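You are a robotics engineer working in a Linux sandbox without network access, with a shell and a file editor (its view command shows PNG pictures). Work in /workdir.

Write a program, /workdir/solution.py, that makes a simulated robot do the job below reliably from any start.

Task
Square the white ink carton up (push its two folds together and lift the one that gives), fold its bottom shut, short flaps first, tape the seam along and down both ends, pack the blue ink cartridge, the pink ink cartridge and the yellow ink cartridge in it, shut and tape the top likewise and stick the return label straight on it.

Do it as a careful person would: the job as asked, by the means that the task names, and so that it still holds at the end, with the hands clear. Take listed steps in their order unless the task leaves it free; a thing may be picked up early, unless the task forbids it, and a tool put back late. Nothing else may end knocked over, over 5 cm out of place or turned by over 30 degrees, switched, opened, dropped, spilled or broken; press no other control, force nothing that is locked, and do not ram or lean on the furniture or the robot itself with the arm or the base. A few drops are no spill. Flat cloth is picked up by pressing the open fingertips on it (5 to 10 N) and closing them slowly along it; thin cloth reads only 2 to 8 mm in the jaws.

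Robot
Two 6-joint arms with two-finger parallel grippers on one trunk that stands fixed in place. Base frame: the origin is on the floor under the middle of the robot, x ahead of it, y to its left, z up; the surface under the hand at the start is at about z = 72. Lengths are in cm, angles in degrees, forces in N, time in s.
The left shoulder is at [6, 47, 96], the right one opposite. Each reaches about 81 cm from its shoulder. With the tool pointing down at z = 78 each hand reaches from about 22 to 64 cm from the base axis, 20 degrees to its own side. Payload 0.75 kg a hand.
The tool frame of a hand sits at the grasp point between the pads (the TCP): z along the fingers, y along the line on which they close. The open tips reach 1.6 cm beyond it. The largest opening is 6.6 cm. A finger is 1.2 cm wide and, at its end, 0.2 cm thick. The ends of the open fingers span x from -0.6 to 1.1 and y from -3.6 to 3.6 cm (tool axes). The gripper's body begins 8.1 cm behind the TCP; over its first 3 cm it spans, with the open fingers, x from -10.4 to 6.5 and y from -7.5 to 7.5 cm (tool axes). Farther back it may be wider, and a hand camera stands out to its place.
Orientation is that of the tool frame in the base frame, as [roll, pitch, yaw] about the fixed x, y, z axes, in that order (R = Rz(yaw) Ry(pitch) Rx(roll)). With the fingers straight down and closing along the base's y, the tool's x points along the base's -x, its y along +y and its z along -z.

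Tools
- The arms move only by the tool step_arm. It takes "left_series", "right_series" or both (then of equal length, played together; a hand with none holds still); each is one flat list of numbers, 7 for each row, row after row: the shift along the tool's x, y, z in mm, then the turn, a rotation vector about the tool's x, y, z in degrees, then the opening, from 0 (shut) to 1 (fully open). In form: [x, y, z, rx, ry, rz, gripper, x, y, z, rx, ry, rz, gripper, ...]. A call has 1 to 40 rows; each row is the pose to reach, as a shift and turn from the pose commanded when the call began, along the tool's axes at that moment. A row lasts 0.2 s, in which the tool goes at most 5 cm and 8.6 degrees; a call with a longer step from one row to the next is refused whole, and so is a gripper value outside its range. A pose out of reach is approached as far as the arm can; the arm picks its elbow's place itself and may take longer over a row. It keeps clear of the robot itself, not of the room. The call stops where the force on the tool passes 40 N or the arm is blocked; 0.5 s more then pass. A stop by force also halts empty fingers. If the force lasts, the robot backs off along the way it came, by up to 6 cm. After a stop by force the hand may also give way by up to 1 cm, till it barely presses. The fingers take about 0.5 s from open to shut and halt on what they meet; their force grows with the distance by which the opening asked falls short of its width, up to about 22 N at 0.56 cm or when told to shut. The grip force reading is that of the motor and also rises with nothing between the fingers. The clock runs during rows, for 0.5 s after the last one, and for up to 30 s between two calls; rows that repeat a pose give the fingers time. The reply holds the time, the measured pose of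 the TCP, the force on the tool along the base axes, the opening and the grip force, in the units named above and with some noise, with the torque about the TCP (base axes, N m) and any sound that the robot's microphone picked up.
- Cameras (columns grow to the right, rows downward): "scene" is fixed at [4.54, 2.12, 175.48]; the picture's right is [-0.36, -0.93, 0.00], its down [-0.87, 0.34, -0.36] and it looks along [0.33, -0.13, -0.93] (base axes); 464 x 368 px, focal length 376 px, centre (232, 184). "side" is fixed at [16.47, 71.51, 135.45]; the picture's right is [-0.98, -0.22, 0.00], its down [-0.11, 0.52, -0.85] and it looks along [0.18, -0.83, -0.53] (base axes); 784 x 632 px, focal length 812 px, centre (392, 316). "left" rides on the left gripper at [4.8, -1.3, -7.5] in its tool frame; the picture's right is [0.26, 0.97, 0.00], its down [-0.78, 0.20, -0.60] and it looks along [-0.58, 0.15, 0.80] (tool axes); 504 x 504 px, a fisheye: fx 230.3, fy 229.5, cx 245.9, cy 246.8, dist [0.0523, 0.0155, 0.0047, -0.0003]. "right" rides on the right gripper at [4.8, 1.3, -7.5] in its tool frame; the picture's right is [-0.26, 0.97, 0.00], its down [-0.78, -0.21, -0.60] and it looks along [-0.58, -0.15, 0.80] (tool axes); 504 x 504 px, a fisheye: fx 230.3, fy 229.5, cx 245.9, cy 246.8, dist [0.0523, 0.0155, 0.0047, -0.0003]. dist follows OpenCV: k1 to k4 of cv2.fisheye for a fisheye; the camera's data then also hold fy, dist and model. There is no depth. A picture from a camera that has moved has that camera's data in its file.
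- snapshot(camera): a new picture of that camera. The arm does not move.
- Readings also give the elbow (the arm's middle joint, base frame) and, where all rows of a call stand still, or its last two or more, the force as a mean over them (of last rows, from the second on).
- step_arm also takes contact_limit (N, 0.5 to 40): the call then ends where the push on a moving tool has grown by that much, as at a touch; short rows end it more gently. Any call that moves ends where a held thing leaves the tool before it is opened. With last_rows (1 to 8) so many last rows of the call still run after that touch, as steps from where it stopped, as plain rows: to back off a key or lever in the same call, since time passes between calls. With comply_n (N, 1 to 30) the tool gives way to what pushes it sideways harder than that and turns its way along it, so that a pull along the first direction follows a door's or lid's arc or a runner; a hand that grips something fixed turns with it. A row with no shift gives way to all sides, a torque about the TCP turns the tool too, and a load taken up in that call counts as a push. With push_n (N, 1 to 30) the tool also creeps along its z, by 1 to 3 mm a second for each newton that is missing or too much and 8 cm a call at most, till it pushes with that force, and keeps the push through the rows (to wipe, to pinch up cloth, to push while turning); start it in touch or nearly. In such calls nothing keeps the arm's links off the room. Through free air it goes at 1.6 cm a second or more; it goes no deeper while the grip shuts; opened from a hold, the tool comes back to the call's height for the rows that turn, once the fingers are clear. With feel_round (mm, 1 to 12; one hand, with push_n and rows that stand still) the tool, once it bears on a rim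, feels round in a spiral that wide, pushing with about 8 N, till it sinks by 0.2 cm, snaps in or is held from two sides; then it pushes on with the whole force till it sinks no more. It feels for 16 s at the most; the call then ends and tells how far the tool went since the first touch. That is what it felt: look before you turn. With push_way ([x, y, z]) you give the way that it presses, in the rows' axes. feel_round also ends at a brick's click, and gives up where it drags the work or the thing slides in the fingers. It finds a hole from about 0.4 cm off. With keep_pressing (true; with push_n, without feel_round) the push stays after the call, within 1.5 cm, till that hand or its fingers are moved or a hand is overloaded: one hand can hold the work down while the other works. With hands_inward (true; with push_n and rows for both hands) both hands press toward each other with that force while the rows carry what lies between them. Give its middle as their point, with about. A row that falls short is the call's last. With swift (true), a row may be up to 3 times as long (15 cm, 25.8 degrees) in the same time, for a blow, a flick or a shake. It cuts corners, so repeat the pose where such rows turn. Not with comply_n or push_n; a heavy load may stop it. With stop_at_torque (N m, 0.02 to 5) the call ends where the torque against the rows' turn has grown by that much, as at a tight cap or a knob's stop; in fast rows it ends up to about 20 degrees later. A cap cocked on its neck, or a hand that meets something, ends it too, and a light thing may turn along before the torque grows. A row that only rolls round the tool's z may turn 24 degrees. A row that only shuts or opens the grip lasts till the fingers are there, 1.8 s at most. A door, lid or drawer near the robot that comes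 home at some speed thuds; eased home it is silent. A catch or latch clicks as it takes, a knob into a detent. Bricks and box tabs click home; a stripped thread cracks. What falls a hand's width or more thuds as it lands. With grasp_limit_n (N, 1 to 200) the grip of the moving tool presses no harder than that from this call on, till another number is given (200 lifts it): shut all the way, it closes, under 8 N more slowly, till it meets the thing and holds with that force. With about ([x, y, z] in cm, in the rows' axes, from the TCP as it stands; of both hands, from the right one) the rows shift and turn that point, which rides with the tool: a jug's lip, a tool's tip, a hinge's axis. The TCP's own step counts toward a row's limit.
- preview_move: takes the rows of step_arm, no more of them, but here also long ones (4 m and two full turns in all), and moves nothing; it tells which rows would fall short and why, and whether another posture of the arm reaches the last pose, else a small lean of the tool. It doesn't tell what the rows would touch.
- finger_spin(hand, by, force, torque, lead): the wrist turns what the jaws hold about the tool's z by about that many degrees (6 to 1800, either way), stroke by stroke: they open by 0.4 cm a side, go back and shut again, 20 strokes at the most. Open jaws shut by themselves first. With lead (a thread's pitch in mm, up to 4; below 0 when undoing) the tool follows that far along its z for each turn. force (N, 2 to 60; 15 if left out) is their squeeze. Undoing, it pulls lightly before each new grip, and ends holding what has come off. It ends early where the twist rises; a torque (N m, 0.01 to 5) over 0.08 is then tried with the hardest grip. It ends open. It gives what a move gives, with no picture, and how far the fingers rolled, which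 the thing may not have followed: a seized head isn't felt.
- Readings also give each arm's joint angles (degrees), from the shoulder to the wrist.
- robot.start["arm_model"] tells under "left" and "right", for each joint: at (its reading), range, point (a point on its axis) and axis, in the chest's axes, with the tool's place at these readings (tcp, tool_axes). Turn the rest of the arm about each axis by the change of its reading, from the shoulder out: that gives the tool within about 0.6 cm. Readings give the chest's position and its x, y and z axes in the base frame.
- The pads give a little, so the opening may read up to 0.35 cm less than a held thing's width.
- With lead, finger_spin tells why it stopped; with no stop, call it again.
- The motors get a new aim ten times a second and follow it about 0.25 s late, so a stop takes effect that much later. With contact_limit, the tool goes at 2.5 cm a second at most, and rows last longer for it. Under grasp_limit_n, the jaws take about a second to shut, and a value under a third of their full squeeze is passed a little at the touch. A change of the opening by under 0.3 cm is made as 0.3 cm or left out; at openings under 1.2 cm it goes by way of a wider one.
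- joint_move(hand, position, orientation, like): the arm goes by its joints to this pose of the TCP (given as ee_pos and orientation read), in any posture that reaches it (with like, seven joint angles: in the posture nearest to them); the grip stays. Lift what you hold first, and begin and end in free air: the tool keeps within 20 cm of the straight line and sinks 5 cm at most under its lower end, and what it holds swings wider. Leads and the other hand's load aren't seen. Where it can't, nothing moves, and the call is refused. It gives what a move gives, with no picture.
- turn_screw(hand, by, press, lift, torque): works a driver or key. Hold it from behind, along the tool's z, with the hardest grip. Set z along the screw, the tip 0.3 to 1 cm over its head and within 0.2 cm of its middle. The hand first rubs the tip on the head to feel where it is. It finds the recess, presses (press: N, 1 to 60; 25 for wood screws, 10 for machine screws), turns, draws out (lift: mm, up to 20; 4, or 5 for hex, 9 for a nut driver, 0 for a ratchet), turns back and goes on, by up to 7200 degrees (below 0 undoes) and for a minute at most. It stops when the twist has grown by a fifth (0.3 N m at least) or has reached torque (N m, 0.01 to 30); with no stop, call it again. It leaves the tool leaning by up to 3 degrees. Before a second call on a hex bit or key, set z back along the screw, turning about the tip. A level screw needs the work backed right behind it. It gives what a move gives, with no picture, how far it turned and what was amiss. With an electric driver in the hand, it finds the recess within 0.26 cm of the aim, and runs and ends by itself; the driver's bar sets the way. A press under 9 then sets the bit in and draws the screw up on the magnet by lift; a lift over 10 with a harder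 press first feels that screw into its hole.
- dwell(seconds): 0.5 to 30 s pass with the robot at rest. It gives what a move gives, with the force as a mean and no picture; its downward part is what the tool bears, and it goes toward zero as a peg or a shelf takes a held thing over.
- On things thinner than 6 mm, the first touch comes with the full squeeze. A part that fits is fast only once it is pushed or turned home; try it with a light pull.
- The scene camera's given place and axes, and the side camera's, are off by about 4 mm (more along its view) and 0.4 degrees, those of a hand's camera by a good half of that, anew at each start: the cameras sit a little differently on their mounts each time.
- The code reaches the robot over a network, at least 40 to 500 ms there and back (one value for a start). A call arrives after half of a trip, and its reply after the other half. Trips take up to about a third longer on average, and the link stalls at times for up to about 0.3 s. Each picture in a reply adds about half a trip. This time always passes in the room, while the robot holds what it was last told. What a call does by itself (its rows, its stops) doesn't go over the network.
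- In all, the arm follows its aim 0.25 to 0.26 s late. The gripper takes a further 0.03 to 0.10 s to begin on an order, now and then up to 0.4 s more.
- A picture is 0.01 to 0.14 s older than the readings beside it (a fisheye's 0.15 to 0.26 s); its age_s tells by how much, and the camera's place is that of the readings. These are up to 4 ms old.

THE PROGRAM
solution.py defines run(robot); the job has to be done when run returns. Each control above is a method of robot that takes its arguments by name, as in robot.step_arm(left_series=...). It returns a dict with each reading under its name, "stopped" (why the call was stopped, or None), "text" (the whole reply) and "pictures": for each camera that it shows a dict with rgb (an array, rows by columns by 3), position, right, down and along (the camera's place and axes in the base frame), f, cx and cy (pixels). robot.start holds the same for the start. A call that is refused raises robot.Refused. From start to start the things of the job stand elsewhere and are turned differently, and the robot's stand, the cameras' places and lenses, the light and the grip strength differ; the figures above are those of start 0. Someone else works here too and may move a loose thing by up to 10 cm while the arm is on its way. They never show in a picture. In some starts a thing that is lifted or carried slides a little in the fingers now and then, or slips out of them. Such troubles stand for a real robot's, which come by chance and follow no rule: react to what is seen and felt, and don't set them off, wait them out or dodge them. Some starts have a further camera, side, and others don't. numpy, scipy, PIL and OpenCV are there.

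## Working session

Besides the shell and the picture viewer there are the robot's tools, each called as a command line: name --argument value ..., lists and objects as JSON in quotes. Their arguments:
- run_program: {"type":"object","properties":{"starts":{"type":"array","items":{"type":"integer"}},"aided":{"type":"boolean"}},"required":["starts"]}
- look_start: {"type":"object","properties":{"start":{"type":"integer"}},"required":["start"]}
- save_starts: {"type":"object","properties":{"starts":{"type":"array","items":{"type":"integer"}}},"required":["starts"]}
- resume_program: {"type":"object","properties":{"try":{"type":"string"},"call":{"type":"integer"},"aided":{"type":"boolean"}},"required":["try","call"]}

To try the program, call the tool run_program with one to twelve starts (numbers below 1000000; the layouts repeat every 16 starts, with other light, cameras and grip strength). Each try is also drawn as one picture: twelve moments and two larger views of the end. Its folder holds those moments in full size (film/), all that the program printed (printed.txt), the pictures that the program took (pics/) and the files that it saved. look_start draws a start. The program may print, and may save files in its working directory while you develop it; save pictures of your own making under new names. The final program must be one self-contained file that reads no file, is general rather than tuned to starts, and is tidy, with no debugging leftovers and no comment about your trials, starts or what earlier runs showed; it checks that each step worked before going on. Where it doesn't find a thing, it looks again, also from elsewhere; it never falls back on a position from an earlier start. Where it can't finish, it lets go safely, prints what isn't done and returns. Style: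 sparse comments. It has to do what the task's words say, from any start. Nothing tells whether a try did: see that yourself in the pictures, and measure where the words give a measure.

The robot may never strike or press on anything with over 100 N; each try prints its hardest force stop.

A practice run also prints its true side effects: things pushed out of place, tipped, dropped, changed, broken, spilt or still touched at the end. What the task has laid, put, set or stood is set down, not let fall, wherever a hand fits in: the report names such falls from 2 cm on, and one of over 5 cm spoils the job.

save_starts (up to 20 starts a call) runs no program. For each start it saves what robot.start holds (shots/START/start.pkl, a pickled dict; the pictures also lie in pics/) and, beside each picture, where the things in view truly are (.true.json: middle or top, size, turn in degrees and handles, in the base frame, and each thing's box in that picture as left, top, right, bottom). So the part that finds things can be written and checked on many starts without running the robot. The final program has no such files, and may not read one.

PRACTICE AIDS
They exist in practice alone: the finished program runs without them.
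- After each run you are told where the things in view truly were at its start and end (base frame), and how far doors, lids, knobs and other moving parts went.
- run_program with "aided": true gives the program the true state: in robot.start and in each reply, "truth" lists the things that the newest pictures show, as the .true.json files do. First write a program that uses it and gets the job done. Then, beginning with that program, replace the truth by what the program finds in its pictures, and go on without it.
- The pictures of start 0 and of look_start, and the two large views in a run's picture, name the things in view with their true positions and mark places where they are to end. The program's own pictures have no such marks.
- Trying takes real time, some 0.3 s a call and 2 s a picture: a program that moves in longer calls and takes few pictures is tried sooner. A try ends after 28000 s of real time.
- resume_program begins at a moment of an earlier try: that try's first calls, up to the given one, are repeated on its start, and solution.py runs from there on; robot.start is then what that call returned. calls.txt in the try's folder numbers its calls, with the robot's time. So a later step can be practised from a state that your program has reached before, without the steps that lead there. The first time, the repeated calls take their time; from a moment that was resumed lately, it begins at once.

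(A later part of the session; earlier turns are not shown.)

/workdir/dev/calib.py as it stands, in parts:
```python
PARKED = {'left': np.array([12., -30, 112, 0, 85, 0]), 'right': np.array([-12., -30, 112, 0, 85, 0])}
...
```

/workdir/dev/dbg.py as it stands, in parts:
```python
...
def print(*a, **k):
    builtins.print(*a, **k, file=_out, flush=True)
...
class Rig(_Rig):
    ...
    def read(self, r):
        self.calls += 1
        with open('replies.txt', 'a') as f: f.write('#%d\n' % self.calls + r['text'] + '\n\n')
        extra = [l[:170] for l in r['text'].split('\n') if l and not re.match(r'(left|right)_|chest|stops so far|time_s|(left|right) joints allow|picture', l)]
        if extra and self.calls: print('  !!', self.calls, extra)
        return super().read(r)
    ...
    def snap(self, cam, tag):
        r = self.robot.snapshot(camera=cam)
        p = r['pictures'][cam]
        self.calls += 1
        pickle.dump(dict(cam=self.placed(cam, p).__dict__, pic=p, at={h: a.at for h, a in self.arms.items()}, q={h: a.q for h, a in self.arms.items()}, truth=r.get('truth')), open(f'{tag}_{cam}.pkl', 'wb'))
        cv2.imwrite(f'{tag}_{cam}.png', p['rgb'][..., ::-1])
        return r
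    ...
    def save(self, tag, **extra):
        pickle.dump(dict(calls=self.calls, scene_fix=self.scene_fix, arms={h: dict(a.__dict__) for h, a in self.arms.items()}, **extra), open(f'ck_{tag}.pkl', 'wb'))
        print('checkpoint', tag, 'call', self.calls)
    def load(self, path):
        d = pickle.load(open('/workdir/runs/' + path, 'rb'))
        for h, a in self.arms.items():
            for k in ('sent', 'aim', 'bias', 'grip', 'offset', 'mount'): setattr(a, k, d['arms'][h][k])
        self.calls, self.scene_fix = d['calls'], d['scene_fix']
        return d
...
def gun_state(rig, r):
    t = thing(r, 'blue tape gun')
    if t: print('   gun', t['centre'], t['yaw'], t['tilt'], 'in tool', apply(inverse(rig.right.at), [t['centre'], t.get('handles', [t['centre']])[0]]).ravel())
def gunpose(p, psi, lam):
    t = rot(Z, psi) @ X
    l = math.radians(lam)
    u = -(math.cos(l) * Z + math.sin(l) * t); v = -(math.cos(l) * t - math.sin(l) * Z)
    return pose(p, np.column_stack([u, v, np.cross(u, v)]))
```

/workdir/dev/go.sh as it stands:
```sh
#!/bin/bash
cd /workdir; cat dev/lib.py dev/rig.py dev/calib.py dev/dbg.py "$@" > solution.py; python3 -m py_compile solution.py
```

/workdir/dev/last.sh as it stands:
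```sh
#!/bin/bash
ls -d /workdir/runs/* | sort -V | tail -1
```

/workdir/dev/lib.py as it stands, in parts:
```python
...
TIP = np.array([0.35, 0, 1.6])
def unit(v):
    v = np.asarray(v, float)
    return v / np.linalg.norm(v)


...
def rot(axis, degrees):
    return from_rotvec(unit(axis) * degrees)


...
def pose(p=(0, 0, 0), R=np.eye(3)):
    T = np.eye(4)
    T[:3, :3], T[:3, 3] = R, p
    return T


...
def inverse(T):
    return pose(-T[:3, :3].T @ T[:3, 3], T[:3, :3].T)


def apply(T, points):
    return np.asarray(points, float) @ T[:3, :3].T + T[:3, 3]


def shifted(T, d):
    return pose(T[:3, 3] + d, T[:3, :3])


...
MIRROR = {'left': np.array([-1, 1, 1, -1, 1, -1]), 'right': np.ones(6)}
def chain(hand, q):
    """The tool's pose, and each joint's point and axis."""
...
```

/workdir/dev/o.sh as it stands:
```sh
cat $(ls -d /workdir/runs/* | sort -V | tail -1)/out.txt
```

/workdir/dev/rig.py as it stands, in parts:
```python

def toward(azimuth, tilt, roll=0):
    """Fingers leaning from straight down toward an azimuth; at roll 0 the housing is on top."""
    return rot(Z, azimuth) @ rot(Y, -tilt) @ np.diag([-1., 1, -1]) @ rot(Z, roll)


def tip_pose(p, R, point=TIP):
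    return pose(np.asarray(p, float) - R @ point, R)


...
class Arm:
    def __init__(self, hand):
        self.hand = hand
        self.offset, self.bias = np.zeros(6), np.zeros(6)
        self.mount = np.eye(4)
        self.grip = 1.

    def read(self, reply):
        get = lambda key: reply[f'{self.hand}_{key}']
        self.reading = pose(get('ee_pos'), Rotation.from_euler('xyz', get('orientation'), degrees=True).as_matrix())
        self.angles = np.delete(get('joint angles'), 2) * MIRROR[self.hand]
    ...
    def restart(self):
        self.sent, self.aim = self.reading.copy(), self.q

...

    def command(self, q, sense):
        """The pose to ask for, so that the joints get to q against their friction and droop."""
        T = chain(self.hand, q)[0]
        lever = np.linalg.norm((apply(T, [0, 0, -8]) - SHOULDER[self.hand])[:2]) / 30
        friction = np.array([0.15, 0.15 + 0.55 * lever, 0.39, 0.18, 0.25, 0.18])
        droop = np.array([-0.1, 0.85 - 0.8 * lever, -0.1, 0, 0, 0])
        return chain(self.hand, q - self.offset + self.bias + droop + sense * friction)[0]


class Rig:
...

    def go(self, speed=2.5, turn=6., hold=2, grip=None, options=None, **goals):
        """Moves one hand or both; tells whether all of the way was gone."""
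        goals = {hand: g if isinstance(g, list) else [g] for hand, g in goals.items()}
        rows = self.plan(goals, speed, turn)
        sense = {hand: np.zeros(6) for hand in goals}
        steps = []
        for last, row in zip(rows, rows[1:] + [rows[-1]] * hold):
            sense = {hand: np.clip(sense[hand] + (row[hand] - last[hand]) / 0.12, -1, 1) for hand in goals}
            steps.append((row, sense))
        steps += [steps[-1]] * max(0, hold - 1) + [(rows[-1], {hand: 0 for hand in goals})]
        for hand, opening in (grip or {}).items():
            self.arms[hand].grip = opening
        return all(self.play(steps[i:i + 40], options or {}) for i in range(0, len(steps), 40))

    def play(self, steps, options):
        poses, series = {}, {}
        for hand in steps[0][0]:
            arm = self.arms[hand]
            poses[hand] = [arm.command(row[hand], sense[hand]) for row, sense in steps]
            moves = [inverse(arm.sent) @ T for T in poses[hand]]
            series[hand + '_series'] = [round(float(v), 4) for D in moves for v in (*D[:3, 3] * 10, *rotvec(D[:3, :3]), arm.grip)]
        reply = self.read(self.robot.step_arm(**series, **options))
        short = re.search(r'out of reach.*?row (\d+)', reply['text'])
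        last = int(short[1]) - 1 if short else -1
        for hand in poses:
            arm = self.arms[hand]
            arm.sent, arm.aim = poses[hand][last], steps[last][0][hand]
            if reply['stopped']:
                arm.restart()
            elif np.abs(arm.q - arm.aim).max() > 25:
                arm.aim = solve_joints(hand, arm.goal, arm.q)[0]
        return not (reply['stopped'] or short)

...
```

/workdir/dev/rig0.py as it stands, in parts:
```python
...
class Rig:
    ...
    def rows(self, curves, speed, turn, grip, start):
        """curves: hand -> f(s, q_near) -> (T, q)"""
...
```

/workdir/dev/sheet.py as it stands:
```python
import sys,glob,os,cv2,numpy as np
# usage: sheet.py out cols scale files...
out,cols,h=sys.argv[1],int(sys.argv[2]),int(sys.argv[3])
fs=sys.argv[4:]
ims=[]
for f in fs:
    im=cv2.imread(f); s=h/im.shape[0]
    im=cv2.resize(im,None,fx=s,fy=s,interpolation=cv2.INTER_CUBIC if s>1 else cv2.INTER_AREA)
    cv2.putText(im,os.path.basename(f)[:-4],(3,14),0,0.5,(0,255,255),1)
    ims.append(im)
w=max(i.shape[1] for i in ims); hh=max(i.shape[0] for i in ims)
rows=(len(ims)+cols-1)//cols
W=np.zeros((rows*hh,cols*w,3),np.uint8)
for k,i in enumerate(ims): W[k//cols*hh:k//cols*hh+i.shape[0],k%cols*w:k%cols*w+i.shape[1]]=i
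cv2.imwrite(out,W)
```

View /workdir/v/a.png

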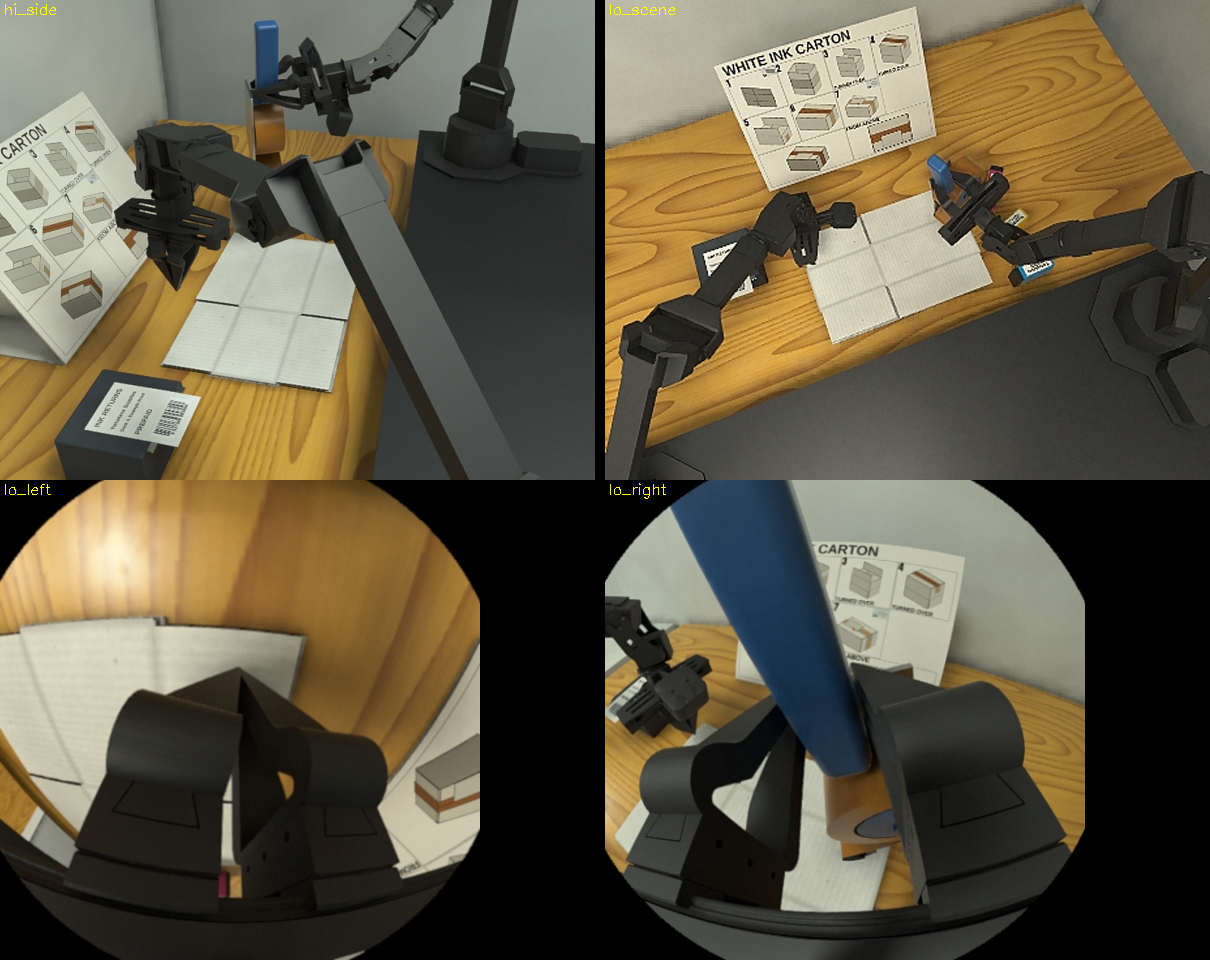

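```bash
cd /workdir; cat > dev/e16.py <<'E'
def run(robot):
    rig = Rig(robot)
    rig.load('027_start0/ck_lo.pkl')
    GT = pose([-18.5, -3.3, 2.35], rot(Y, 10) @ np.diag([-1., 1, -1]))
    psi = 112
    t = rot(Z, psi) @ X
    P = lambda s, z, lam: gunpose(np.array([41.7, -21, 74.4 + z]) + t * s, psi, lam) @ inverse(GT)
    def R(t, c='scene'):
        print(t, 'roller', (rig.right.at @ GT)[:3, 3], 'lag', (rig.right.goal @ GT - rig.right.at @ GT)[:3, 3], rig.right.force, rig.right.opening, rig.reply['right_ft_torque'])
        for k in c.split(): r = rig.snap(k, t)
        if c: gun_state(rig, r)
    RL = toward(-100, 0, 0)
    rig.go(right=P(0, 0, 15), left=tip_pose([47, 9, 71.7], RL), speed=.5)
    R('t0', 'side')
    rig.go(right=P(0, -.7, 15), speed=.5)
    R('t1', 'side')
    for s in (2, 5, 9):
        rig.go(right=P(s, -.7, 15), speed=.6)
        R('s%d' % s, 'side')
    rig.save('s9')
    rig.go(right=P(11, 3, 15), speed=.6)
    R('u3', 'side right')
    rig.go(right=P(13, 3, -20), speed=.6)
    R('u4', 'side')
    rig.go(right=P(13, 3, -35), speed=.6)
    R('u5', 'side right')
    rig.save('u5')
E
dev/go.sh dev/e16.py
```

```text
(no output)
```

resume_program --try "027_start0" --call 62 --aided true

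```text
start 0: the program ran to its end; ended at 136 s after 18 calls; force stops 0; side effects: ink carton left top is still touched; ink gun is still touched; picture: runs/028_start0/film.png
truly, at the start (base frame, cm): white ink carton middle [37.8, 0.0, 72.2], turned -90.0 degrees; blue ink cartridge middle [24.3, -34.0, 74.6], turned 3.0 degrees; white ink carton inside top [33.3, 0.0, 79.8], turned -90.0 degrees; pink ink cartridge middle [45.3, -34.6, 74.6], turned -123.0 degrees; yellow ink cartridge middle [35.0, -33.7, 74.6], turned 21.0 degrees; return label middle [45.3, 25.5, 79.5], turned -90.0 degrees; white ink carton left wall middle [37.8, 3.5, 72.8], turned to 2.0 degrees (shut 90.0, open 0.0); white ink carton left bottom flap middle [29.3, 3.5, 72.8], turned to 0.0 degrees (shut 90.0, open 0.0); white ink carton front bottom flap middle [28.9, 0.0, 72.2], turned to 0.0 degrees (shut 90.0, open 0.0); white ink carton left top flap middle [46.3, 3.5, 72.8], turned to 0.0 degrees (shut 90.0, open 0.0); blue tape gun middle [41.2, -47.3, 74.9], turned -2.0 degrees; white ink carton front top flap middle [46.7, 0.0, 72.2], turned to 0.0 degrees (shut 90.0, open 0.0); white ink carton right bottom flap middle [29.3, -18.5, 72.4], turned to -0.0 degrees (shut 90.0, open 0.0); white ink carton back wall middle [37.8, -15.0, 73.1], turned to 178.0 degrees (shut 90.0, open 0.0); white ink carton back bottom flap middle [28.9, -15.0, 73.1], turned to 0.0 degrees (shut 90.0, open 0.0); label feeder middle [47.9, 25.5, 75.7], turned -90.0 degrees
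truly, at the end (base frame, cm): white ink carton middle [38.1, -0.2, 72.2], turned -91.0 degrees; blue ink cartridge middle [24.3, -34.0, 74.6], turned 3.0 degrees; white ink carton inside top [33.7, -0.1, 79.9], turned -91.0 degrees; pink ink cartridge middle [45.3, -34.6, 74.6], turned -123.0 degrees; yellow ink cartridge middle [35.0, -33.7, 74.6], turned 21.0 degrees; return label middle [45.3, 25.5, 79.5], turned -90.0 degrees; white ink carton left top flap middle [46.7, 3.3, 72.8], turned to 0.4 degrees (shut 90.0, open 0.0); blue tape gun middle [41.8, -20.5, 86.3], turned 113.0 degrees; white ink carton front top flap middle [47.0, -0.3, 72.2], turned to -0.0 degrees (shut 90.0, open 0.0); white ink carton left wall middle [38.2, 3.3, 72.8], turned to 2.0 degrees (shut 90.0, open 0.0); label feeder middle [47.9, 25.5, 75.7], turned -90.0 degrees; white ink carton left bottom flap middle [29.7, 3.4, 72.8], turned to 0.0 degrees (shut 90.0, open 0.0); white ink carton back top flap middle [46.8, -15.3, 73.1], turned to 0.0 degrees (shut 90.0, open 0.0); white ink carton back wall middle [38.0, -15.2, 73.1], turned to 178.0 degrees (shut 90.0, open 0.0); white ink carton front bottom flap middle [29.2, -0.1, 72.2], turned to -0.0 degrees (shut 90.0, open 0.0); white ink carton back bottom flap middle [29.1, -15.1, 73.1], turned to 0.0 degrees (shut 90.0, open 0.0)
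truly, parts that move: white ink carton left wall turns from 90 (shut) to 0 (open) degrees: 2 at the start, 2 to 2 on the way, 2 at the end; white ink carton left bottom flap turns from 90 (shut) to 0 (open) degrees: 0 at the start, 0 to 0 on the way, 0 at the end; white ink carton front bottom flap turns from 90 (shut) to 0 (open) degrees: 0 at the start, 0 to 0 on the way, -0 at the end; white ink carton left top flap turns from 90 (shut) to 0 (open) degrees: 0 at the start, 0 to 0.4 on the way, 0.4 at the end; white ink carton front top flap turns from 90 (shut) to 0 (open) degrees: 0 at the start, 0 to 0 on the way, -0 at the end; white ink carton right bottom flap turns from 90 (shut) to 0 (open) degrees: -0 at the start, -0 to -0 on the way, -0 at the end; white ink carton back wall turns from 90 (shut) to 0 (open) degrees: 178 at the start, 178 to 178 on the way, 178 at the end; white ink carton back bottom flap turns from 90 (shut) to 0 (open) degrees: 0 at the start, 0 to 0 on the way, 0 at the end
```

```bash
cd /workdir; dev/o.sh; d=$(dev/last.sh); cat > dev/crop.py <<'E'
import sys,os,cv2,numpy as np
# crop.py out cols x0 y0 x1 y1 scale files
out,cols=sys.argv[1],int(sys.argv[2]); x0,y0,x1,y1=map(int,sys.argv[3:7]); s=float(sys.argv[7]); ims=[]
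for f in sys.argv[8:]:
    im=cv2.resize(cv2.imread(f)[y0:y1,x0:x1],None,fx=s,fy=s,interpolation=cv2.INTER_CUBIC)
    cv2.putText(im,os.path.basename(f)[:-4],(3,14),0,0.5,(0,255,255),1); ims.append(im)
ims+=[ims[0]*0]*(-len(ims)%cols)
cv2.imwrite(out,np.vstack([np.hstack(ims[i:i+cols]) for i in range(0,len(ims),cols)]))
E
python3 dev/crop.py v/a.png 4 260 120 480 440 1.6 $d/{t0,t1,s2,s5,s9,u3,u4,u5}_side.png
```

```text
t0 roller [ 41.65 -21.07  74.41] lag [ 0.05  0.07 -0.01] [ 0.7 -0.5 -6.3] 2.19 [0.2, -0.12, -0.04]
   gun [42.3, -22.1, 89.5] -71.0 89 in tool [-4.42  1.76  0.05  4.8   0.04 -1.58]
t1 roller [ 42.13 -20.79  74.3 ] lag [-0.43 -0.21 -0.6 ] [ 0.4 -1.1  0.7] 2.19 [0.26, -0.29, 0.02]
   gun [42.4, -22.0, 89.4] -67.0 90 in tool [-4.44  1.79 -0.04  4.81  0.01 -1.66]
s2 roller [ 41.33 -19.14  74.33] lag [-0.38 -0.   -0.63] [ 0.4 -1.8 -0.4] 2.19 [0.17, -0.27, -0.02]
   gun [41.6, -20.2, 89.5] -68.0 89 in tool [-4.38  1.81 -0.06  4.81  0.03 -1.59]
s5 roller [ 40.28 -16.37  74.34] lag [-0.45  0.01 -0.64] [-1.1 -1.4  0.4] 2.19 [0.18, -0.16, 0.0]
   gun [40.7, -17.5, 89.5] -68.0 89 in tool [-4.39  1.84 -0.01  4.76  0.09 -1.6 ]
s9 roller [ 38.88 -12.58  74.35] lag [-0.55 -0.08 -0.65] [ 0.7 -0.2 -0.4] 2.19 [0.17, -0.23, 0.0]
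   gun [39.1, -13.7, 89.5] -67.0 90 in tool [-4.4   1.8  -0.08  4.79 -0.01 -1.59]
checkpoint s9 call 72
u3 roller [ 37.4  -10.93  77.02] lag [0.18 0.12 0.38] [-1.  -0.2 -5.5] 2.19 [0.17, -0.03, -0.09]
   gun [38.1, -11.9, 92.1] -71.0 88 in tool [-4.44  1.79  0.06  4.81 -0.02 -1.65]
u4 roller [36.98 -9.01 77.35] lag [-0.15  0.07  0.05] [ 0.6  1.  -5.3] 2.19 [0.03, -0.14, 0.0]
   gun [40.7, -17.8, 89.1] 114.0 90 in tool [-4.44  1.79  0.02  4.74 -0.02 -1.64]
u5 roller [37.16 -9.27 77.29] lag [-0.33  0.33  0.11] [ 2.   1.  -4.6] 2.19 [-0.12, 0.05, 0.02]
   gun [41.8, -20.5, 86.3] 113.0 91 in tool [-4.43  1.72 -0.02  4.75 -0.02 -1.66]
checkpoint u5 call 80
```

View /workdir/v/a.png

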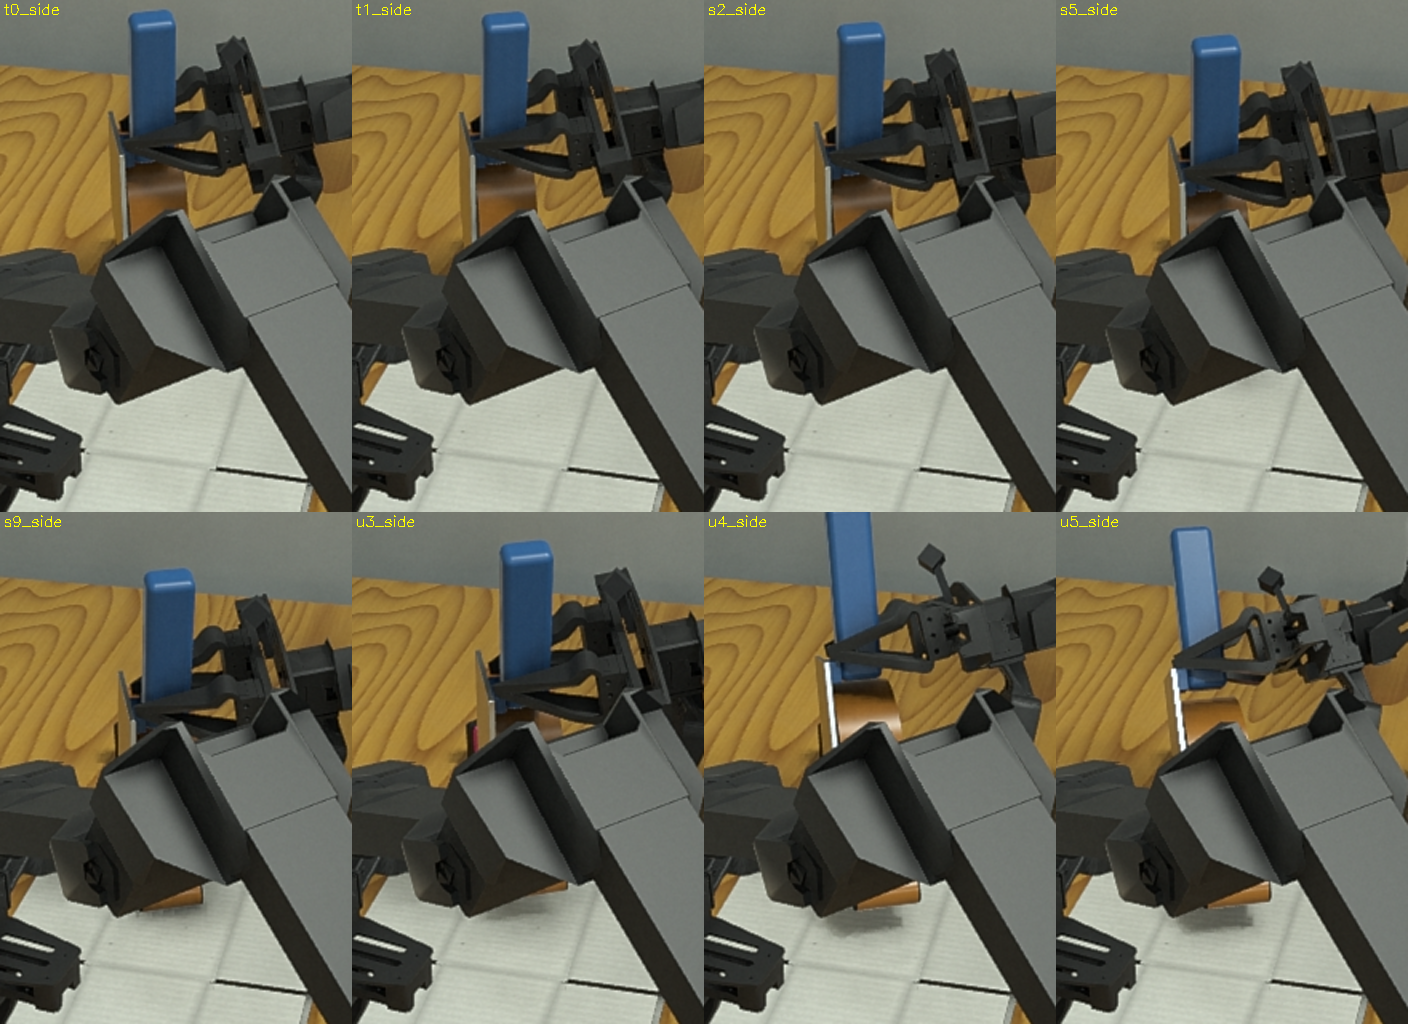

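```bash
cd /workdir; d=$(dev/last.sh); ls $d/film | head -20; python3 dev/sheet.py v/a.png 2 640 $d/u3_right.png $d/u5_right.png
```

```text
00_92s.png
01_104s.png
02_104s.png
03_109s.png
04_109s.png
05_117s.png
06_117s.png
07_123s.png
08_123s.png
09_132s.png
10_132s.png
11_136s.png
```

View /workdir/v/a.png

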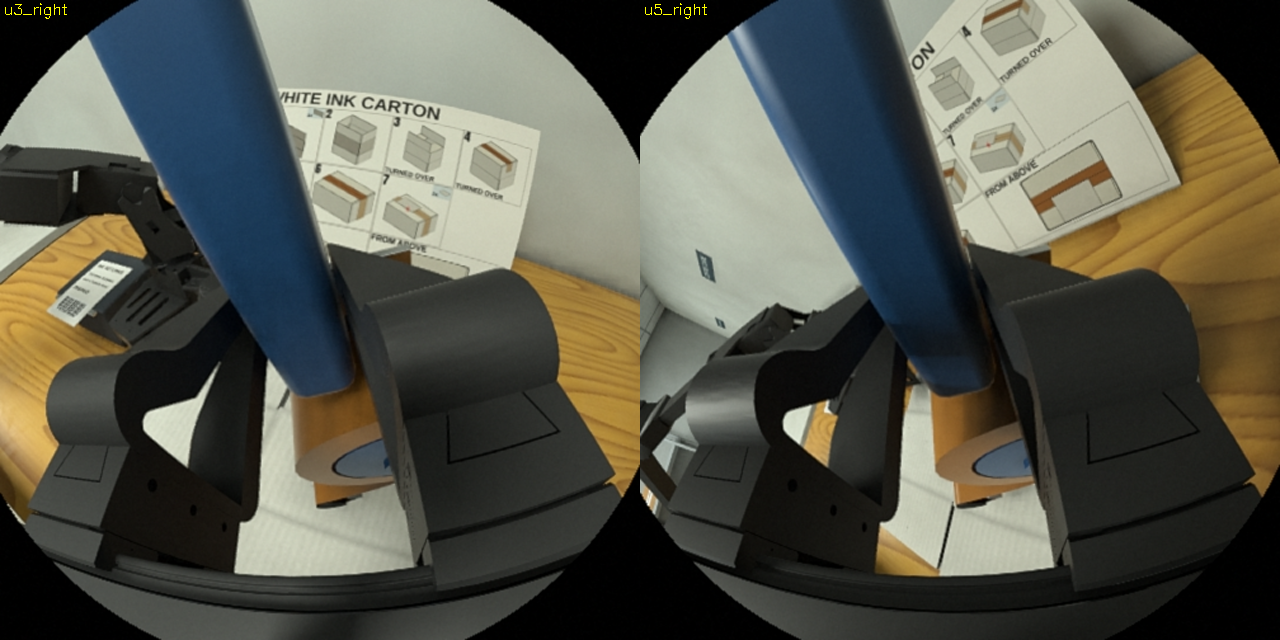

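View /workdir/runs/028_start0/film.png

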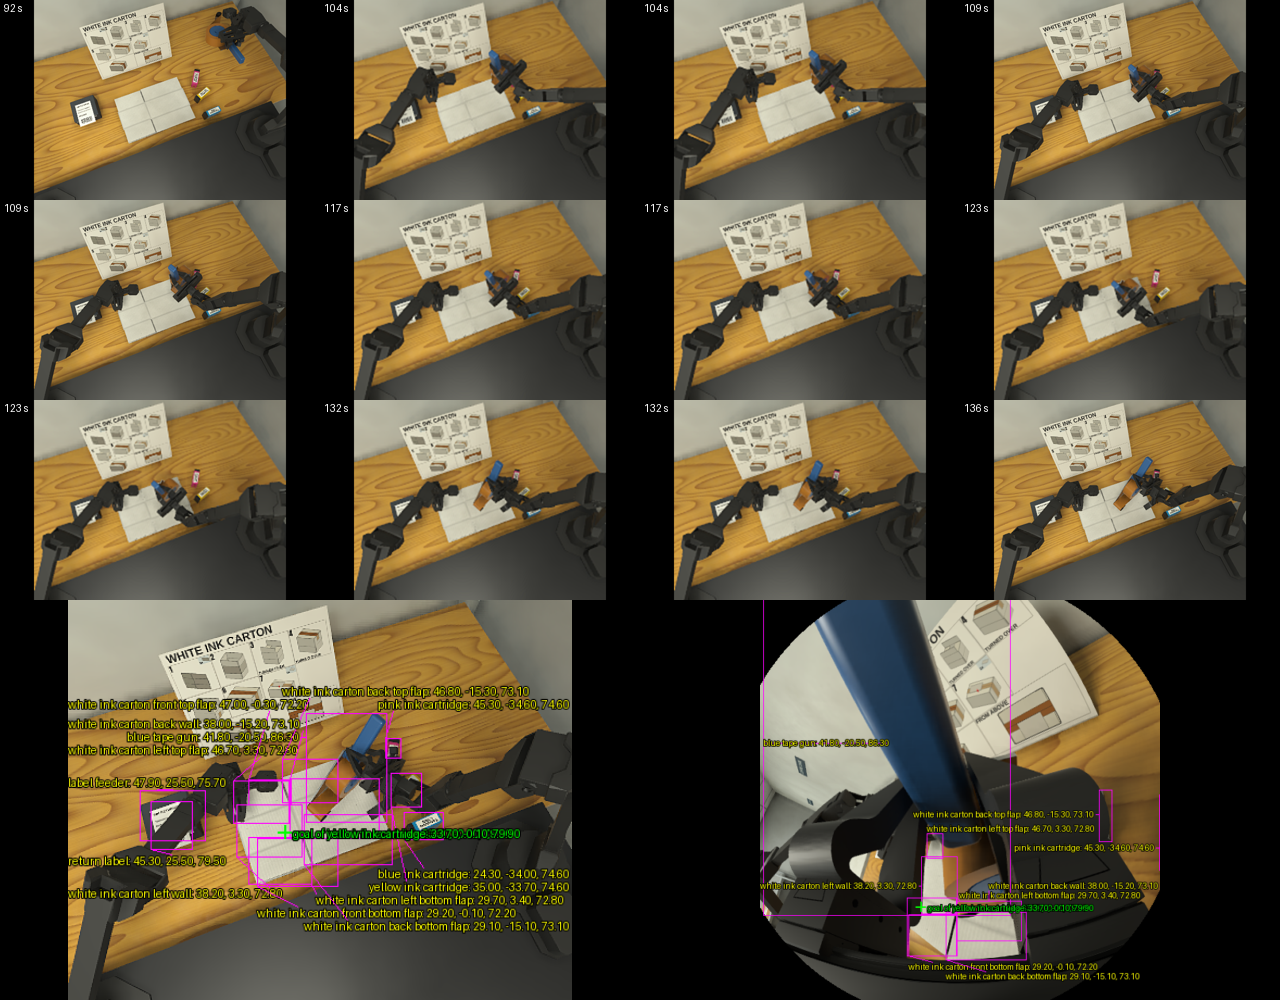

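```bash
cd /workdir; cat >> dev/dbg.py <<'E'
CAM = {'right': pose([4.8, 1.3, -7.5], Rotation.from_matrix(np.column_stack([[-0.26, 0.97, 0.00], [-0.78, -0.21, -0.60], [-0.58, -0.15, 0.80]])).as_matrix()),
       'left': pose([4.8, -1.3, -7.5], Rotation.from_matrix(np.column_stack([[0.26, 0.97, 0.00], [-0.78, 0.20, -0.60], [-0.58, 0.15, 0.80]])).as_matrix())}
def look_pose(hand, eye, at, up=Z, lift=22):
    eye = np.asarray(eye, float)
    along = unit(np.asarray(at, float) - eye)
    down = unit(-np.asarray(up, float) + along * np.dot(up, along))
    return pose(eye, np.column_stack([np.cross(down, along), down, along]) @ rot(X, -lift)) @ inverse(CAM[hand])
E
cat > dev/e16.py <<'E'
def run(robot):
    rig = Rig(robot)
    rig.load('028_start0/ck_u5.pkl')
    rig.go(left=shifted(rig.left.goal, Z * 10), grip={'left': 1})
    rig.go(left=PARKED * MIRROR['left'] if np.ndim(PARKED) == 1 else PARKED['left'])
    rig.snap('side', 'a'); rig.snap('scene', 'a')
E
grep -n "PARKED" dev/calib.py; cat dev/calib.py
```

```text
3:PARKED = {'left': np.array([12., -30, 112, 0, 85, 0]), 'right': np.array([-12., -30, 112, 0, 85, 0])}
112:    rig.go(**PARKED, grip={'left': 1, 'right': 1}, speed=4, hold=1)


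PARKED = {'left': np.array([12., -30, 112, 0, 85, 0]), 'right': np.array([-12., -30, 112, 0, 85, 0])}
SURVEY = [(-7, -15, 128, 0, 55, -100), (0, -5, 125, 45, 55, -90), (15, 5, 118, 55, 50, -20), (28, 2, 118, 30, 35, 40),
          (36, 22, 71, 0, 92, 115), (42, 8, 100, 0, 55, 10), (48, 4, 118, -50, 50, 70), (22, -15, 128, -35, 60, 125)]
GRAIN_SCALE = 6
GRAIN_GRID = np.dstack(np.meshgrid(np.arange(16, 92, 1 / GRAIN_SCALE), np.arange(-76, 76, 1 / GRAIN_SCALE), TABLE, indexing='ij'))
FINGER_CORNERS = np.array([[0.9, -3.3, 1.6], [0.9, 3.3, 1.6]])


def blur(image, sigma):
    return cv2.GaussianBlur(image, (0, 0), sigma)


def is_wood(rgb):
    hue, saturation, value = cv2.split(cv2.cvtColor(rgb, cv2.COLOR_RGB2HSV))
    return (hue > 11) & (hue < 33) & (saturation > 75) & (value > 50)


def grain(camera):
    """The table's grain as seen from straight above, and where it is seen."""
    image = camera.sample(GRAIN_GRID)
    mask = cv2.morphologyEx(is_wood(image).astype(np.uint8), cv2.MORPH_CLOSE, np.ones((3, 3)))
    mask = cv2.erode(mask, np.ones((7, 7))).astype(np.float32)
    rays = camera.T[:3, 3] - GRAIN_GRID
    mask *= rays[..., 2] / (rays**2).sum(2) * camera.focal[0] > 2
    smooth = lambda a, sigma: blur(a * mask, sigma) / (blur(mask, sigma) + 1e-3)
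    shade = np.log(image[..., :2].astype(np.float32).sum(2) + 20)
    bands = smooth(shade, 1) - smooth(shade, 6)
    return bands / np.sqrt(smooth(bands**2, 12) + 1e-5) * mask, mask


def match_grain(view, chart, half, search):
    """Places in a view, the same places in the chart, and weights that are low along the grain."""
    found = []
    padded = np.pad(chart[0], search)
    for i in range(half, view[0].shape[0] - half, 20):
        for j in range(half, view[0].shape[1] - half, 20):
            patch = np.s_[i - half:i + half + 1, j - half:j + half + 1]
            if view[1][patch].mean() < 0.6 or chart[1][patch].mean() < 0.5:
                continue
            region = padded[i - half:i + half + 1 + 2 * search, j - half:j + half + 1 + 2 * search]
            scores = cv2.matchTemplate(region, view[0][patch], cv2.TM_CCORR_NORMED)
            _, top, _, (v, u) = cv2.minMaxLoc(scores)
            if top < 0.35 or min(u, v) == 0 or max(u, v) == 2 * search:
                continue
            n = scores[u - 1:u + 2, v - 1:v + 2]
            cross = (n[0, 0] + n[2, 2] - n[0, 2] - n[2, 0]) / 4
            curvature = -np.array([[n[0, 1] + n[2, 1] - 2 * top, cross], [cross, n[1, 0] + n[1, 2] - 2 * top]])
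            sharp, axes = np.linalg.eigh(curvature)
            if sharp[0] > 1e-6:
                d = np.linalg.solve(curvature, [(n[2, 1] - n[0, 1]) / 2, (n[1, 2] - n[1, 0]) / 2]).clip(-1, 1)
                d = np.append(d + [u - search, v - search], 0) / GRAIN_SCALE
                found.append((GRAIN_GRID[i, j], GRAIN_GRID[i, j] + d, (axes * (sharp / sharp[1])**0.75) @ axes.T * top))
    return [np.array(column) for column in zip(*found)]


def finger_corners(views):
    """The pixels of the open fingers' corners: they are what stays dark in all views."""
    bright = np.max([view.rgb.max(2) for view in views], 0).astype(np.float32)
    found = []
    for corner in FINGER_CORNERS:
        u, v = views[0].project(apply(views[0].T @ inverse(views[0].in_hand), corner)).round().astype(int)
        window = cv2.resize(bright[v - 25:v + 25, u - 25:u + 25], None, fx=4, fy=4)
        rows, columns = np.nonzero(window < np.percentile(window, [8, 60]).mean())
        k = np.argmax(-np.sign(corner[1]) * columns - 1.5 * rows)
        found.append((np.array([columns[k], rows[k]]) + 0.5) / 4 - 0.5 + [u - 25, v - 25])
    return np.array(found)


def fit_arms(scene, views):
    """Joint offsets, camera mounts and the scene camera's error that make all views of the grain agree."""
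    scale = np.r_[[0.4] * 6, np.tile(np.r_[[1] * 3, [3] * 3, [0.25] * 6], 2)]
    corners = {hand: finger_corners([view for view in views if view.name == hand]) for hand in HANDS}
    given = scene.T

    def place(u):
        x = u * scale
        arms = {hand: (p[:6], nudge(p[6:])) for hand, p in zip(HANDS, x[6:].reshape(2, 12))}
        scene.T = given @ nudge(x)
        for view in views:
            view.tool = chain(view.name, view.angles + arms[view.name][0])[0]
            view.T = view.tool @ arms[view.name][1] @ view.in_hand
        return arms

    def residuals(u):
        place(u)
        errors = [np.einsum('nij,nj->ni', weights, (view.on_plane(seen, Z * TABLE) - scene.on_plane(charted, Z * TABLE))[:, :2]).ravel() / spread
                  for view, seen, charted, weights in pairs]
        for hand in HANDS:
            view = next(view for view in views if view.name == hand)
            errors += [(view.project(apply(view.tool, FINGER_CORNERS)) - corners[hand]).ravel() / 3] * 12
        return np.concatenate(errors + [u / 2] * 4)

    u = np.zeros(len(scale))
    for half, search, spread in ((30, 40, 1.), (30, 18, 0.4), (22, 7, 0.25), (20, 3, 0.2)):
        chart, pairs = grain(scene), []
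        for view in views:
            found = match_grain(grain(view), chart, half, search)
            if found:
                pairs.append((view, view.project(found[0]), scene.project(found[1]), found[2]))
        u = least_squares(residuals, u, loss='cauchy', max_nfev=15).x
        arms = place(u)
    counts = {hand: sum(len(p[1]) for p in pairs if p[0].name == hand) for hand in HANDS}
    good = min(counts.values()) > 100 and np.median(np.abs(residuals(u))) * spread < 0.05
    print(counts, np.median(np.abs(residuals(u))) * spread, (u * scale)[:6], '\n', (u * scale)[6:].reshape(2, 12))
    place(u)
    return good, arms, inverse(given) @ scene.T


def calibrate(rig):
    rig.go(**PARKED, grip={'left': 1, 'right': 1}, speed=4, hold=1)
    scene, views = rig.picture('scene'), []
    for angles in SURVEY:
        rig.go(**{hand: angles * MIRROR[hand] for hand in HANDS}, speed=4, hold=1)
        views += [rig.picture(hand) for hand in HANDS]
    good, arms, rig.scene_fix = fit_arms(scene, views)
    for hand, arm in rig.arms.items():
        arm.offset, arm.mount = arms[hand]
        arm.aim = arm.aim + arm.offset
    return good
```

```bash
cd /workdir; cat > dev/e16.py <<'E'
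def run(robot):
    rig = Rig(robot)
    rig.load('028_start0/ck_u5.pkl')
    rig.go(left=shifted(rig.left.goal, Z * 10), grip={'left': 1})
    rig.go(left=PARKED['left'])
    rig.snap('side', 'a'); rig.snap('scene', 'a')
    rig.go(right=shifted(rig.right.goal, Z * 6))
    rig.snap('side', 'b'); rig.snap('scene', 'b')
    print(rig.right.force)
E
dev/go.sh dev/e16.py
```

```text
(no output)
```

resume_program --try "028_start0" --call 80

```text
start 0: the program ran to its end; ended at 148 s after 7 calls; force stops 0; side effects: ink gun is still touched; picture: runs/029_start0/film.png
truly, at the start (base frame, cm): white ink carton middle [37.8, 0.0, 72.2], turned -90.0 degrees; blue ink cartridge middle [24.3, -34.0, 74.6], turned 3.0 degrees; white ink carton inside top [33.3, 0.0, 79.8], turned -90.0 degrees; pink ink cartridge middle [45.3, -34.6, 74.6], turned -123.0 degrees; yellow ink cartridge middle [35.0, -33.7, 74.6], turned 21.0 degrees; return label middle [45.3, 25.5, 79.5], turned -90.0 degrees; white ink carton left wall middle [37.8, 3.5, 72.8], turned to 2.0 degrees (shut 90.0, open 0.0); white ink carton left bottom flap middle [29.3, 3.5, 72.8], turned to 0.0 degrees (shut 90.0, open 0.0); white ink carton front bottom flap middle [28.9, 0.0, 72.2], turned to 0.0 degrees (shut 90.0, open 0.0); white ink carton left top flap middle [46.3, 3.5, 72.8], turned to 0.0 degrees (shut 90.0, open 0.0); blue tape gun middle [41.2, -47.3, 74.9], turned -2.0 degrees; white ink carton front top flap middle [46.7, 0.0, 72.2], turned to 0.0 degrees (shut 90.0, open 0.0); white ink carton right bottom flap middle [29.3, -18.5, 72.4], turned to -0.0 degrees (shut 90.0, open 0.0); white ink carton back wall middle [37.8, -15.0, 73.1], turned to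 178.0 degrees (shut 90.0, open 0.0); white ink carton back bottom flap middle [28.9, -15.0, 73.1], turned to 0.0 degrees (shut 90.0, open 0.0); label feeder middle [47.9, 25.5, 75.7], turned -90.0 degrees
truly, at the end (base frame, cm): white ink carton middle [36.6, -0.1, 72.2], turned -87.0 degrees; blue ink cartridge middle [24.3, -34.0, 74.6], turned 3.0 degrees; white ink carton inside top [32.1, -0.3, 79.8], turned -87.0 degrees; pink ink cartridge middle [45.3, -34.6, 74.6], turned -123.0 degrees; yellow ink cartridge middle [35.0, -33.7, 74.6], turned 21.0 degrees; return label middle [45.3, 25.5, 79.5], turned -90.0 degrees; blue tape gun middle [41.4, -20.4, 91.9], turned 114.0 degrees; white ink carton back top flap middle [46.2, -14.6, 73.1], turned to 0.0 degrees (shut 90.0, open 0.0); white ink carton back wall middle [37.3, -15.0, 73.1], turned to 178.0 degrees (shut 90.0, open 0.0); white ink carton back bottom flap middle [28.5, -15.5, 73.1], turned to 0.0 degrees (shut 90.0, open 0.0); white ink carton front top flap middle [45.4, 0.4, 72.2], turned to 0.0 degrees (shut 90.0, open 0.0); white ink carton left top flap middle [44.9, 3.9, 72.8], turned to 0.4 degrees (shut 90.0, open 0.0); white ink carton left wall middle [36.4, 3.5, 72.8], turned to 2.0 degrees (shut 90.0, open 0.0); white ink carton front bottom flap middle [27.7, -0.5, 72.2], turned to 0.0 degrees (shut 90.0, open 0.0); white ink carton left bottom flap middle [27.9, 3.0, 72.8], turned to 0.0 degrees (shut 90.0, open 0.0); carton leaflet middle [73.7, -7.5, 85.3], turned -90.0 degrees
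truly, parts that move: white ink carton left wall turns from 90 (shut) to 0 (open) degrees: 2 at the start, 2 to 2 on the way, 2 at the end; white ink carton left bottom flap turns from 90 (shut) to 0 (open) degrees: 0 at the start, 0 to 0 on the way, 0 at the end; white ink carton front bottom flap turns from 90 (shut) to 0 (open) degrees: 0 at the start, 0 to 0 on the way, 0 at the end; white ink carton left top flap turns from 90 (shut) to 0 (open) degrees: 0 at the start, 0 to 0.4 on the way, 0.4 at the end; white ink carton front top flap turns from 90 (shut) to 0 (open) degrees: 0 at the start, 0 to 0 on the way, 0 at the end; white ink carton right bottom flap turns from 90 (shut) to 0 (open) degrees: -0 at the start, -0 to -0 on the way, -0 at the end; white ink carton back wall turns from 90 (shut) to 0 (open) degrees: 178 at the start, 178 to 178 on the way, 178 at the end; white ink carton back bottom flap turns from 90 (shut) to 0 (open) degrees: 0 at the start, 0 to 0 on the way, 0 at the end
```

```bash
cd /workdir; dev/o.sh; d=$(dev/last.sh); python3 dev/crop.py v/a.png 2 260 120 520 440 2.5 $d/{a,b}_side.png
```

```text
[ 0.5 -1.2 -6.3]
```

View /workdir/v/a.png

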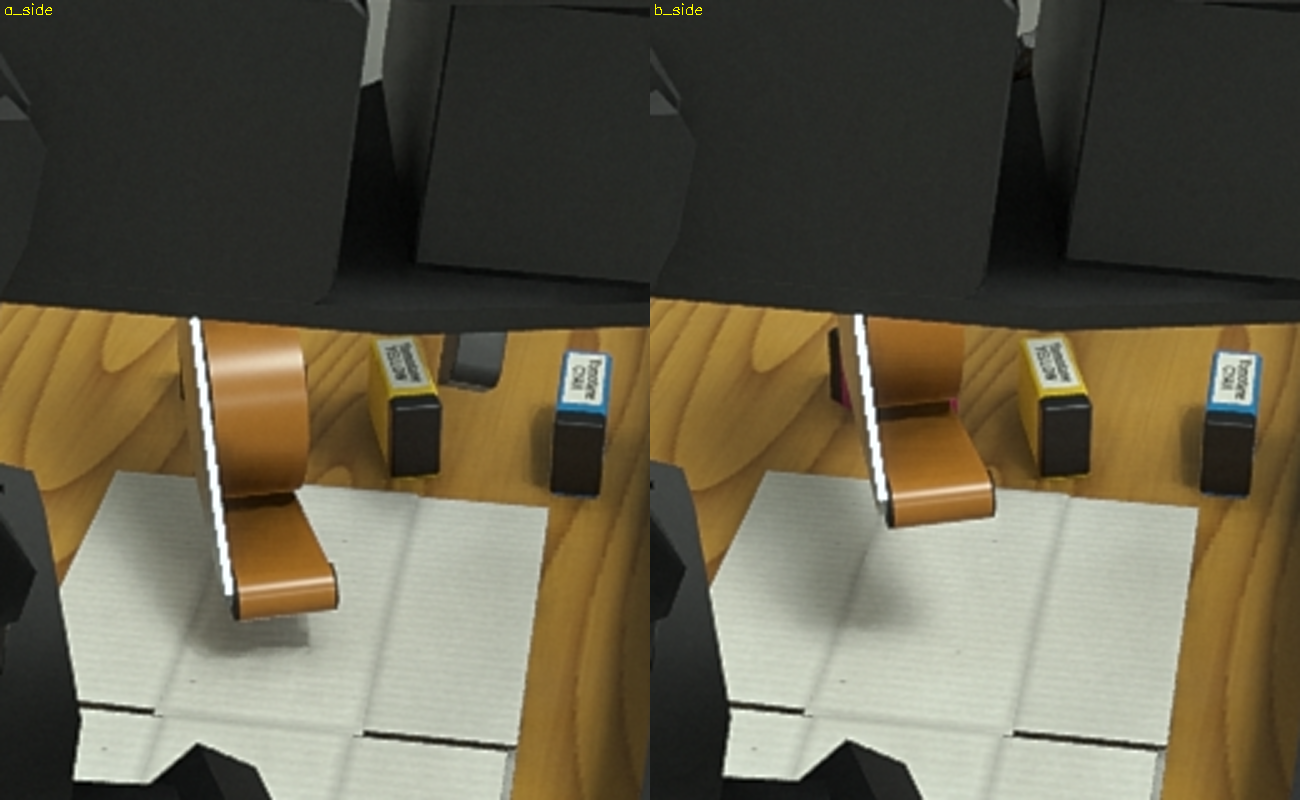

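```bash
cd /workdir; python3 - <<'E'
import re
s=open('dev/rig.py').read()
s=s.replace("""        self.grip = 1.

""","""        self.grip = 1.
        self.point, self.push = TIP, np.zeros(3)
        self.load_at, self.load = TIP, 0.

""",1)
s=s.replace('''    def command(self, q, sense):
        """The pose to ask for, so that the joints get to q against their friction and droop."""
        T = chain(self.hand, q)[0]
''','''    def command(self, q, sense, push):
        """The pose to ask for, so that the joints get to q against friction, droop, load and push."""
        T, points, axes = chain(self.hand, q)
        moments = np.cross(apply(T, self.point) - points, push) + np.cross(apply(T, self.load_at) - points, self.load * Z)
        give = SOFTNESS * (moments * axes).sum(1) / 100
''')
s=s.replace("self.bias + droop + sense * friction)","self.bias + droop + give + sense * friction)")
s=s.replace("""def toward(""","""SOFTNESS = np.array([0.33, 0.29, 0.16, 0.8, 0.5, 3])


def toward(""",1)
s=s.replace("def go(self, speed=2.5, turn=6., hold=2, grip=None, options=None, **goals):","def go(self, speed=2.5, turn=6., hold=2, grip=None, push=None, options=None, **goals):")
s=s.replace("""        for last, row in zip(rows, rows[1:] + [rows[-1]] * hold):
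            sense = {hand: np.clip(sense[hand] + (row[hand] - last[hand]) / 0.12, -1, 1) for hand in goals}
            steps.append((row, sense))
        steps += [steps[-1]] * max(0, hold - 1) + [(rows[-1], {hand: 0 for hand in goals})]
""","""        pushes = {hand: self.arms[hand].push for hand in goals}
        wanted = {hand: np.asarray((push or {}).get(hand, pushes[hand]), float) for hand in goals}
        ramp = math.ceil(max(np.linalg.norm(wanted[hand] - pushes[hand]) for hand in goals) / 4)
        rows += [rows[-1]] * max(0, ramp + 1 - len(rows))
        for k, (last, row) in enumerate(zip(rows, rows[1:] + [rows[-1]] * hold)):
            sense = {hand: np.clip(sense[hand] + (row[hand] - last[hand]) / 0.12, -1, 1) for hand in goals}
            share = min(1, (k + 1) / max(1, ramp))
            steps.append((row, sense, {hand: pushes[hand] + share * (wanted[hand] - pushes[hand]) for hand in goals}))
        steps += [steps[-1]] * max(0, hold - 1) + [(rows[-1], {hand: 0 for hand in goals}, wanted)]
""")
s=s.replace("[arm.command(row[hand], sense[hand]) for row, sense in steps]","[arm.command(row[hand], sense[hand], push[hand]) for row, sense, push in steps]")
s=s.replace("arm.sent, arm.aim = poses[hand][last], steps[last][0][hand]","arm.sent, arm.aim, arm.push = poses[hand][last], steps[last][0][hand], steps[last][2][hand]")
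s=s.replace("self.sent, self.aim = self.reading.copy(), self.q","self.sent, self.aim, self.push = self.reading.copy(), self.q, np.zeros(3)")
open('dev/rig.py','w').write(s)
s=open('dev/dbg.py').read()
s=s.replace("for k in ('sent', 'aim', 'bias', 'grip', 'offset', 'mount'): setattr(a, k, d['arms'][h][k])","for k in set(d['arms'][h]) - {'reading', 'angles', 'opening', 'force'}: setattr(a, k, d['arms'][h][k])")
open('dev/dbg.py','w').write(s)
E
cat > dev/e16.py <<'E'
def run(robot):
    rig = Rig(robot)
    rig.load('027_start0/ck_lo.pkl')
    GT = pose([-18.5, -3.3, 2.35], rot(Y, 10) @ np.diag([-1., 1, -1]))
    rig.right.point = GT[:3, 3]
    psi = 112
    t = rot(Z, psi) @ X
    P = lambda s, z, lam: gunpose(np.array([40.7, -21, 74.3 + z]) + t * s, psi, lam) @ inverse(GT)
    def R(t, c='scene'):
        G = rig.right.at @ GT
        print(t, 'roller', G[:3, 3], 'w', G[:3, 2], 'lag', (rig.right.goal @ GT - G)[:3, 3], rig.right.force, rig.right.opening, rig.reply['right_ft_torque'])
        for k in c.split(): r = rig.snap(k, t)
        if c: gun_state(rig, r)
    RL = toward(-100, 0, 0)
    rig.go(right=P(0, 0, 15), left=tip_pose([47, 9, 72.7], RL), speed=.5)
    rig.go(right=P(0, 0, 15), left=tip_pose([47, 9, 72.7], RL), push={'left': -12 * Z, 'right': -15 * Z}, hold=4)
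    R('t1', '')
    rig.go(right=P(6, 0, 15), speed=.4)
    R('t2', 'scene')
    rig.go(right=P(6, 0, 35), turn=3)
    R('t3', '')
    rig.go(right=P(12, 0, 35), speed=.4)
    R('t4', 'scene')
    rig.go(right=P(12, 0, -25), turn=3)
    R('t5', '')
    rig.go(right=P(17, 0, -25), speed=.4)
    R('t6', 'scene')
    rig.go(right=P(18, 3, 15), push={'right': 0 * Z})
    R('t7', 'scene')
E
dev/go.sh dev/e16.py
```

```text
(no output)
```

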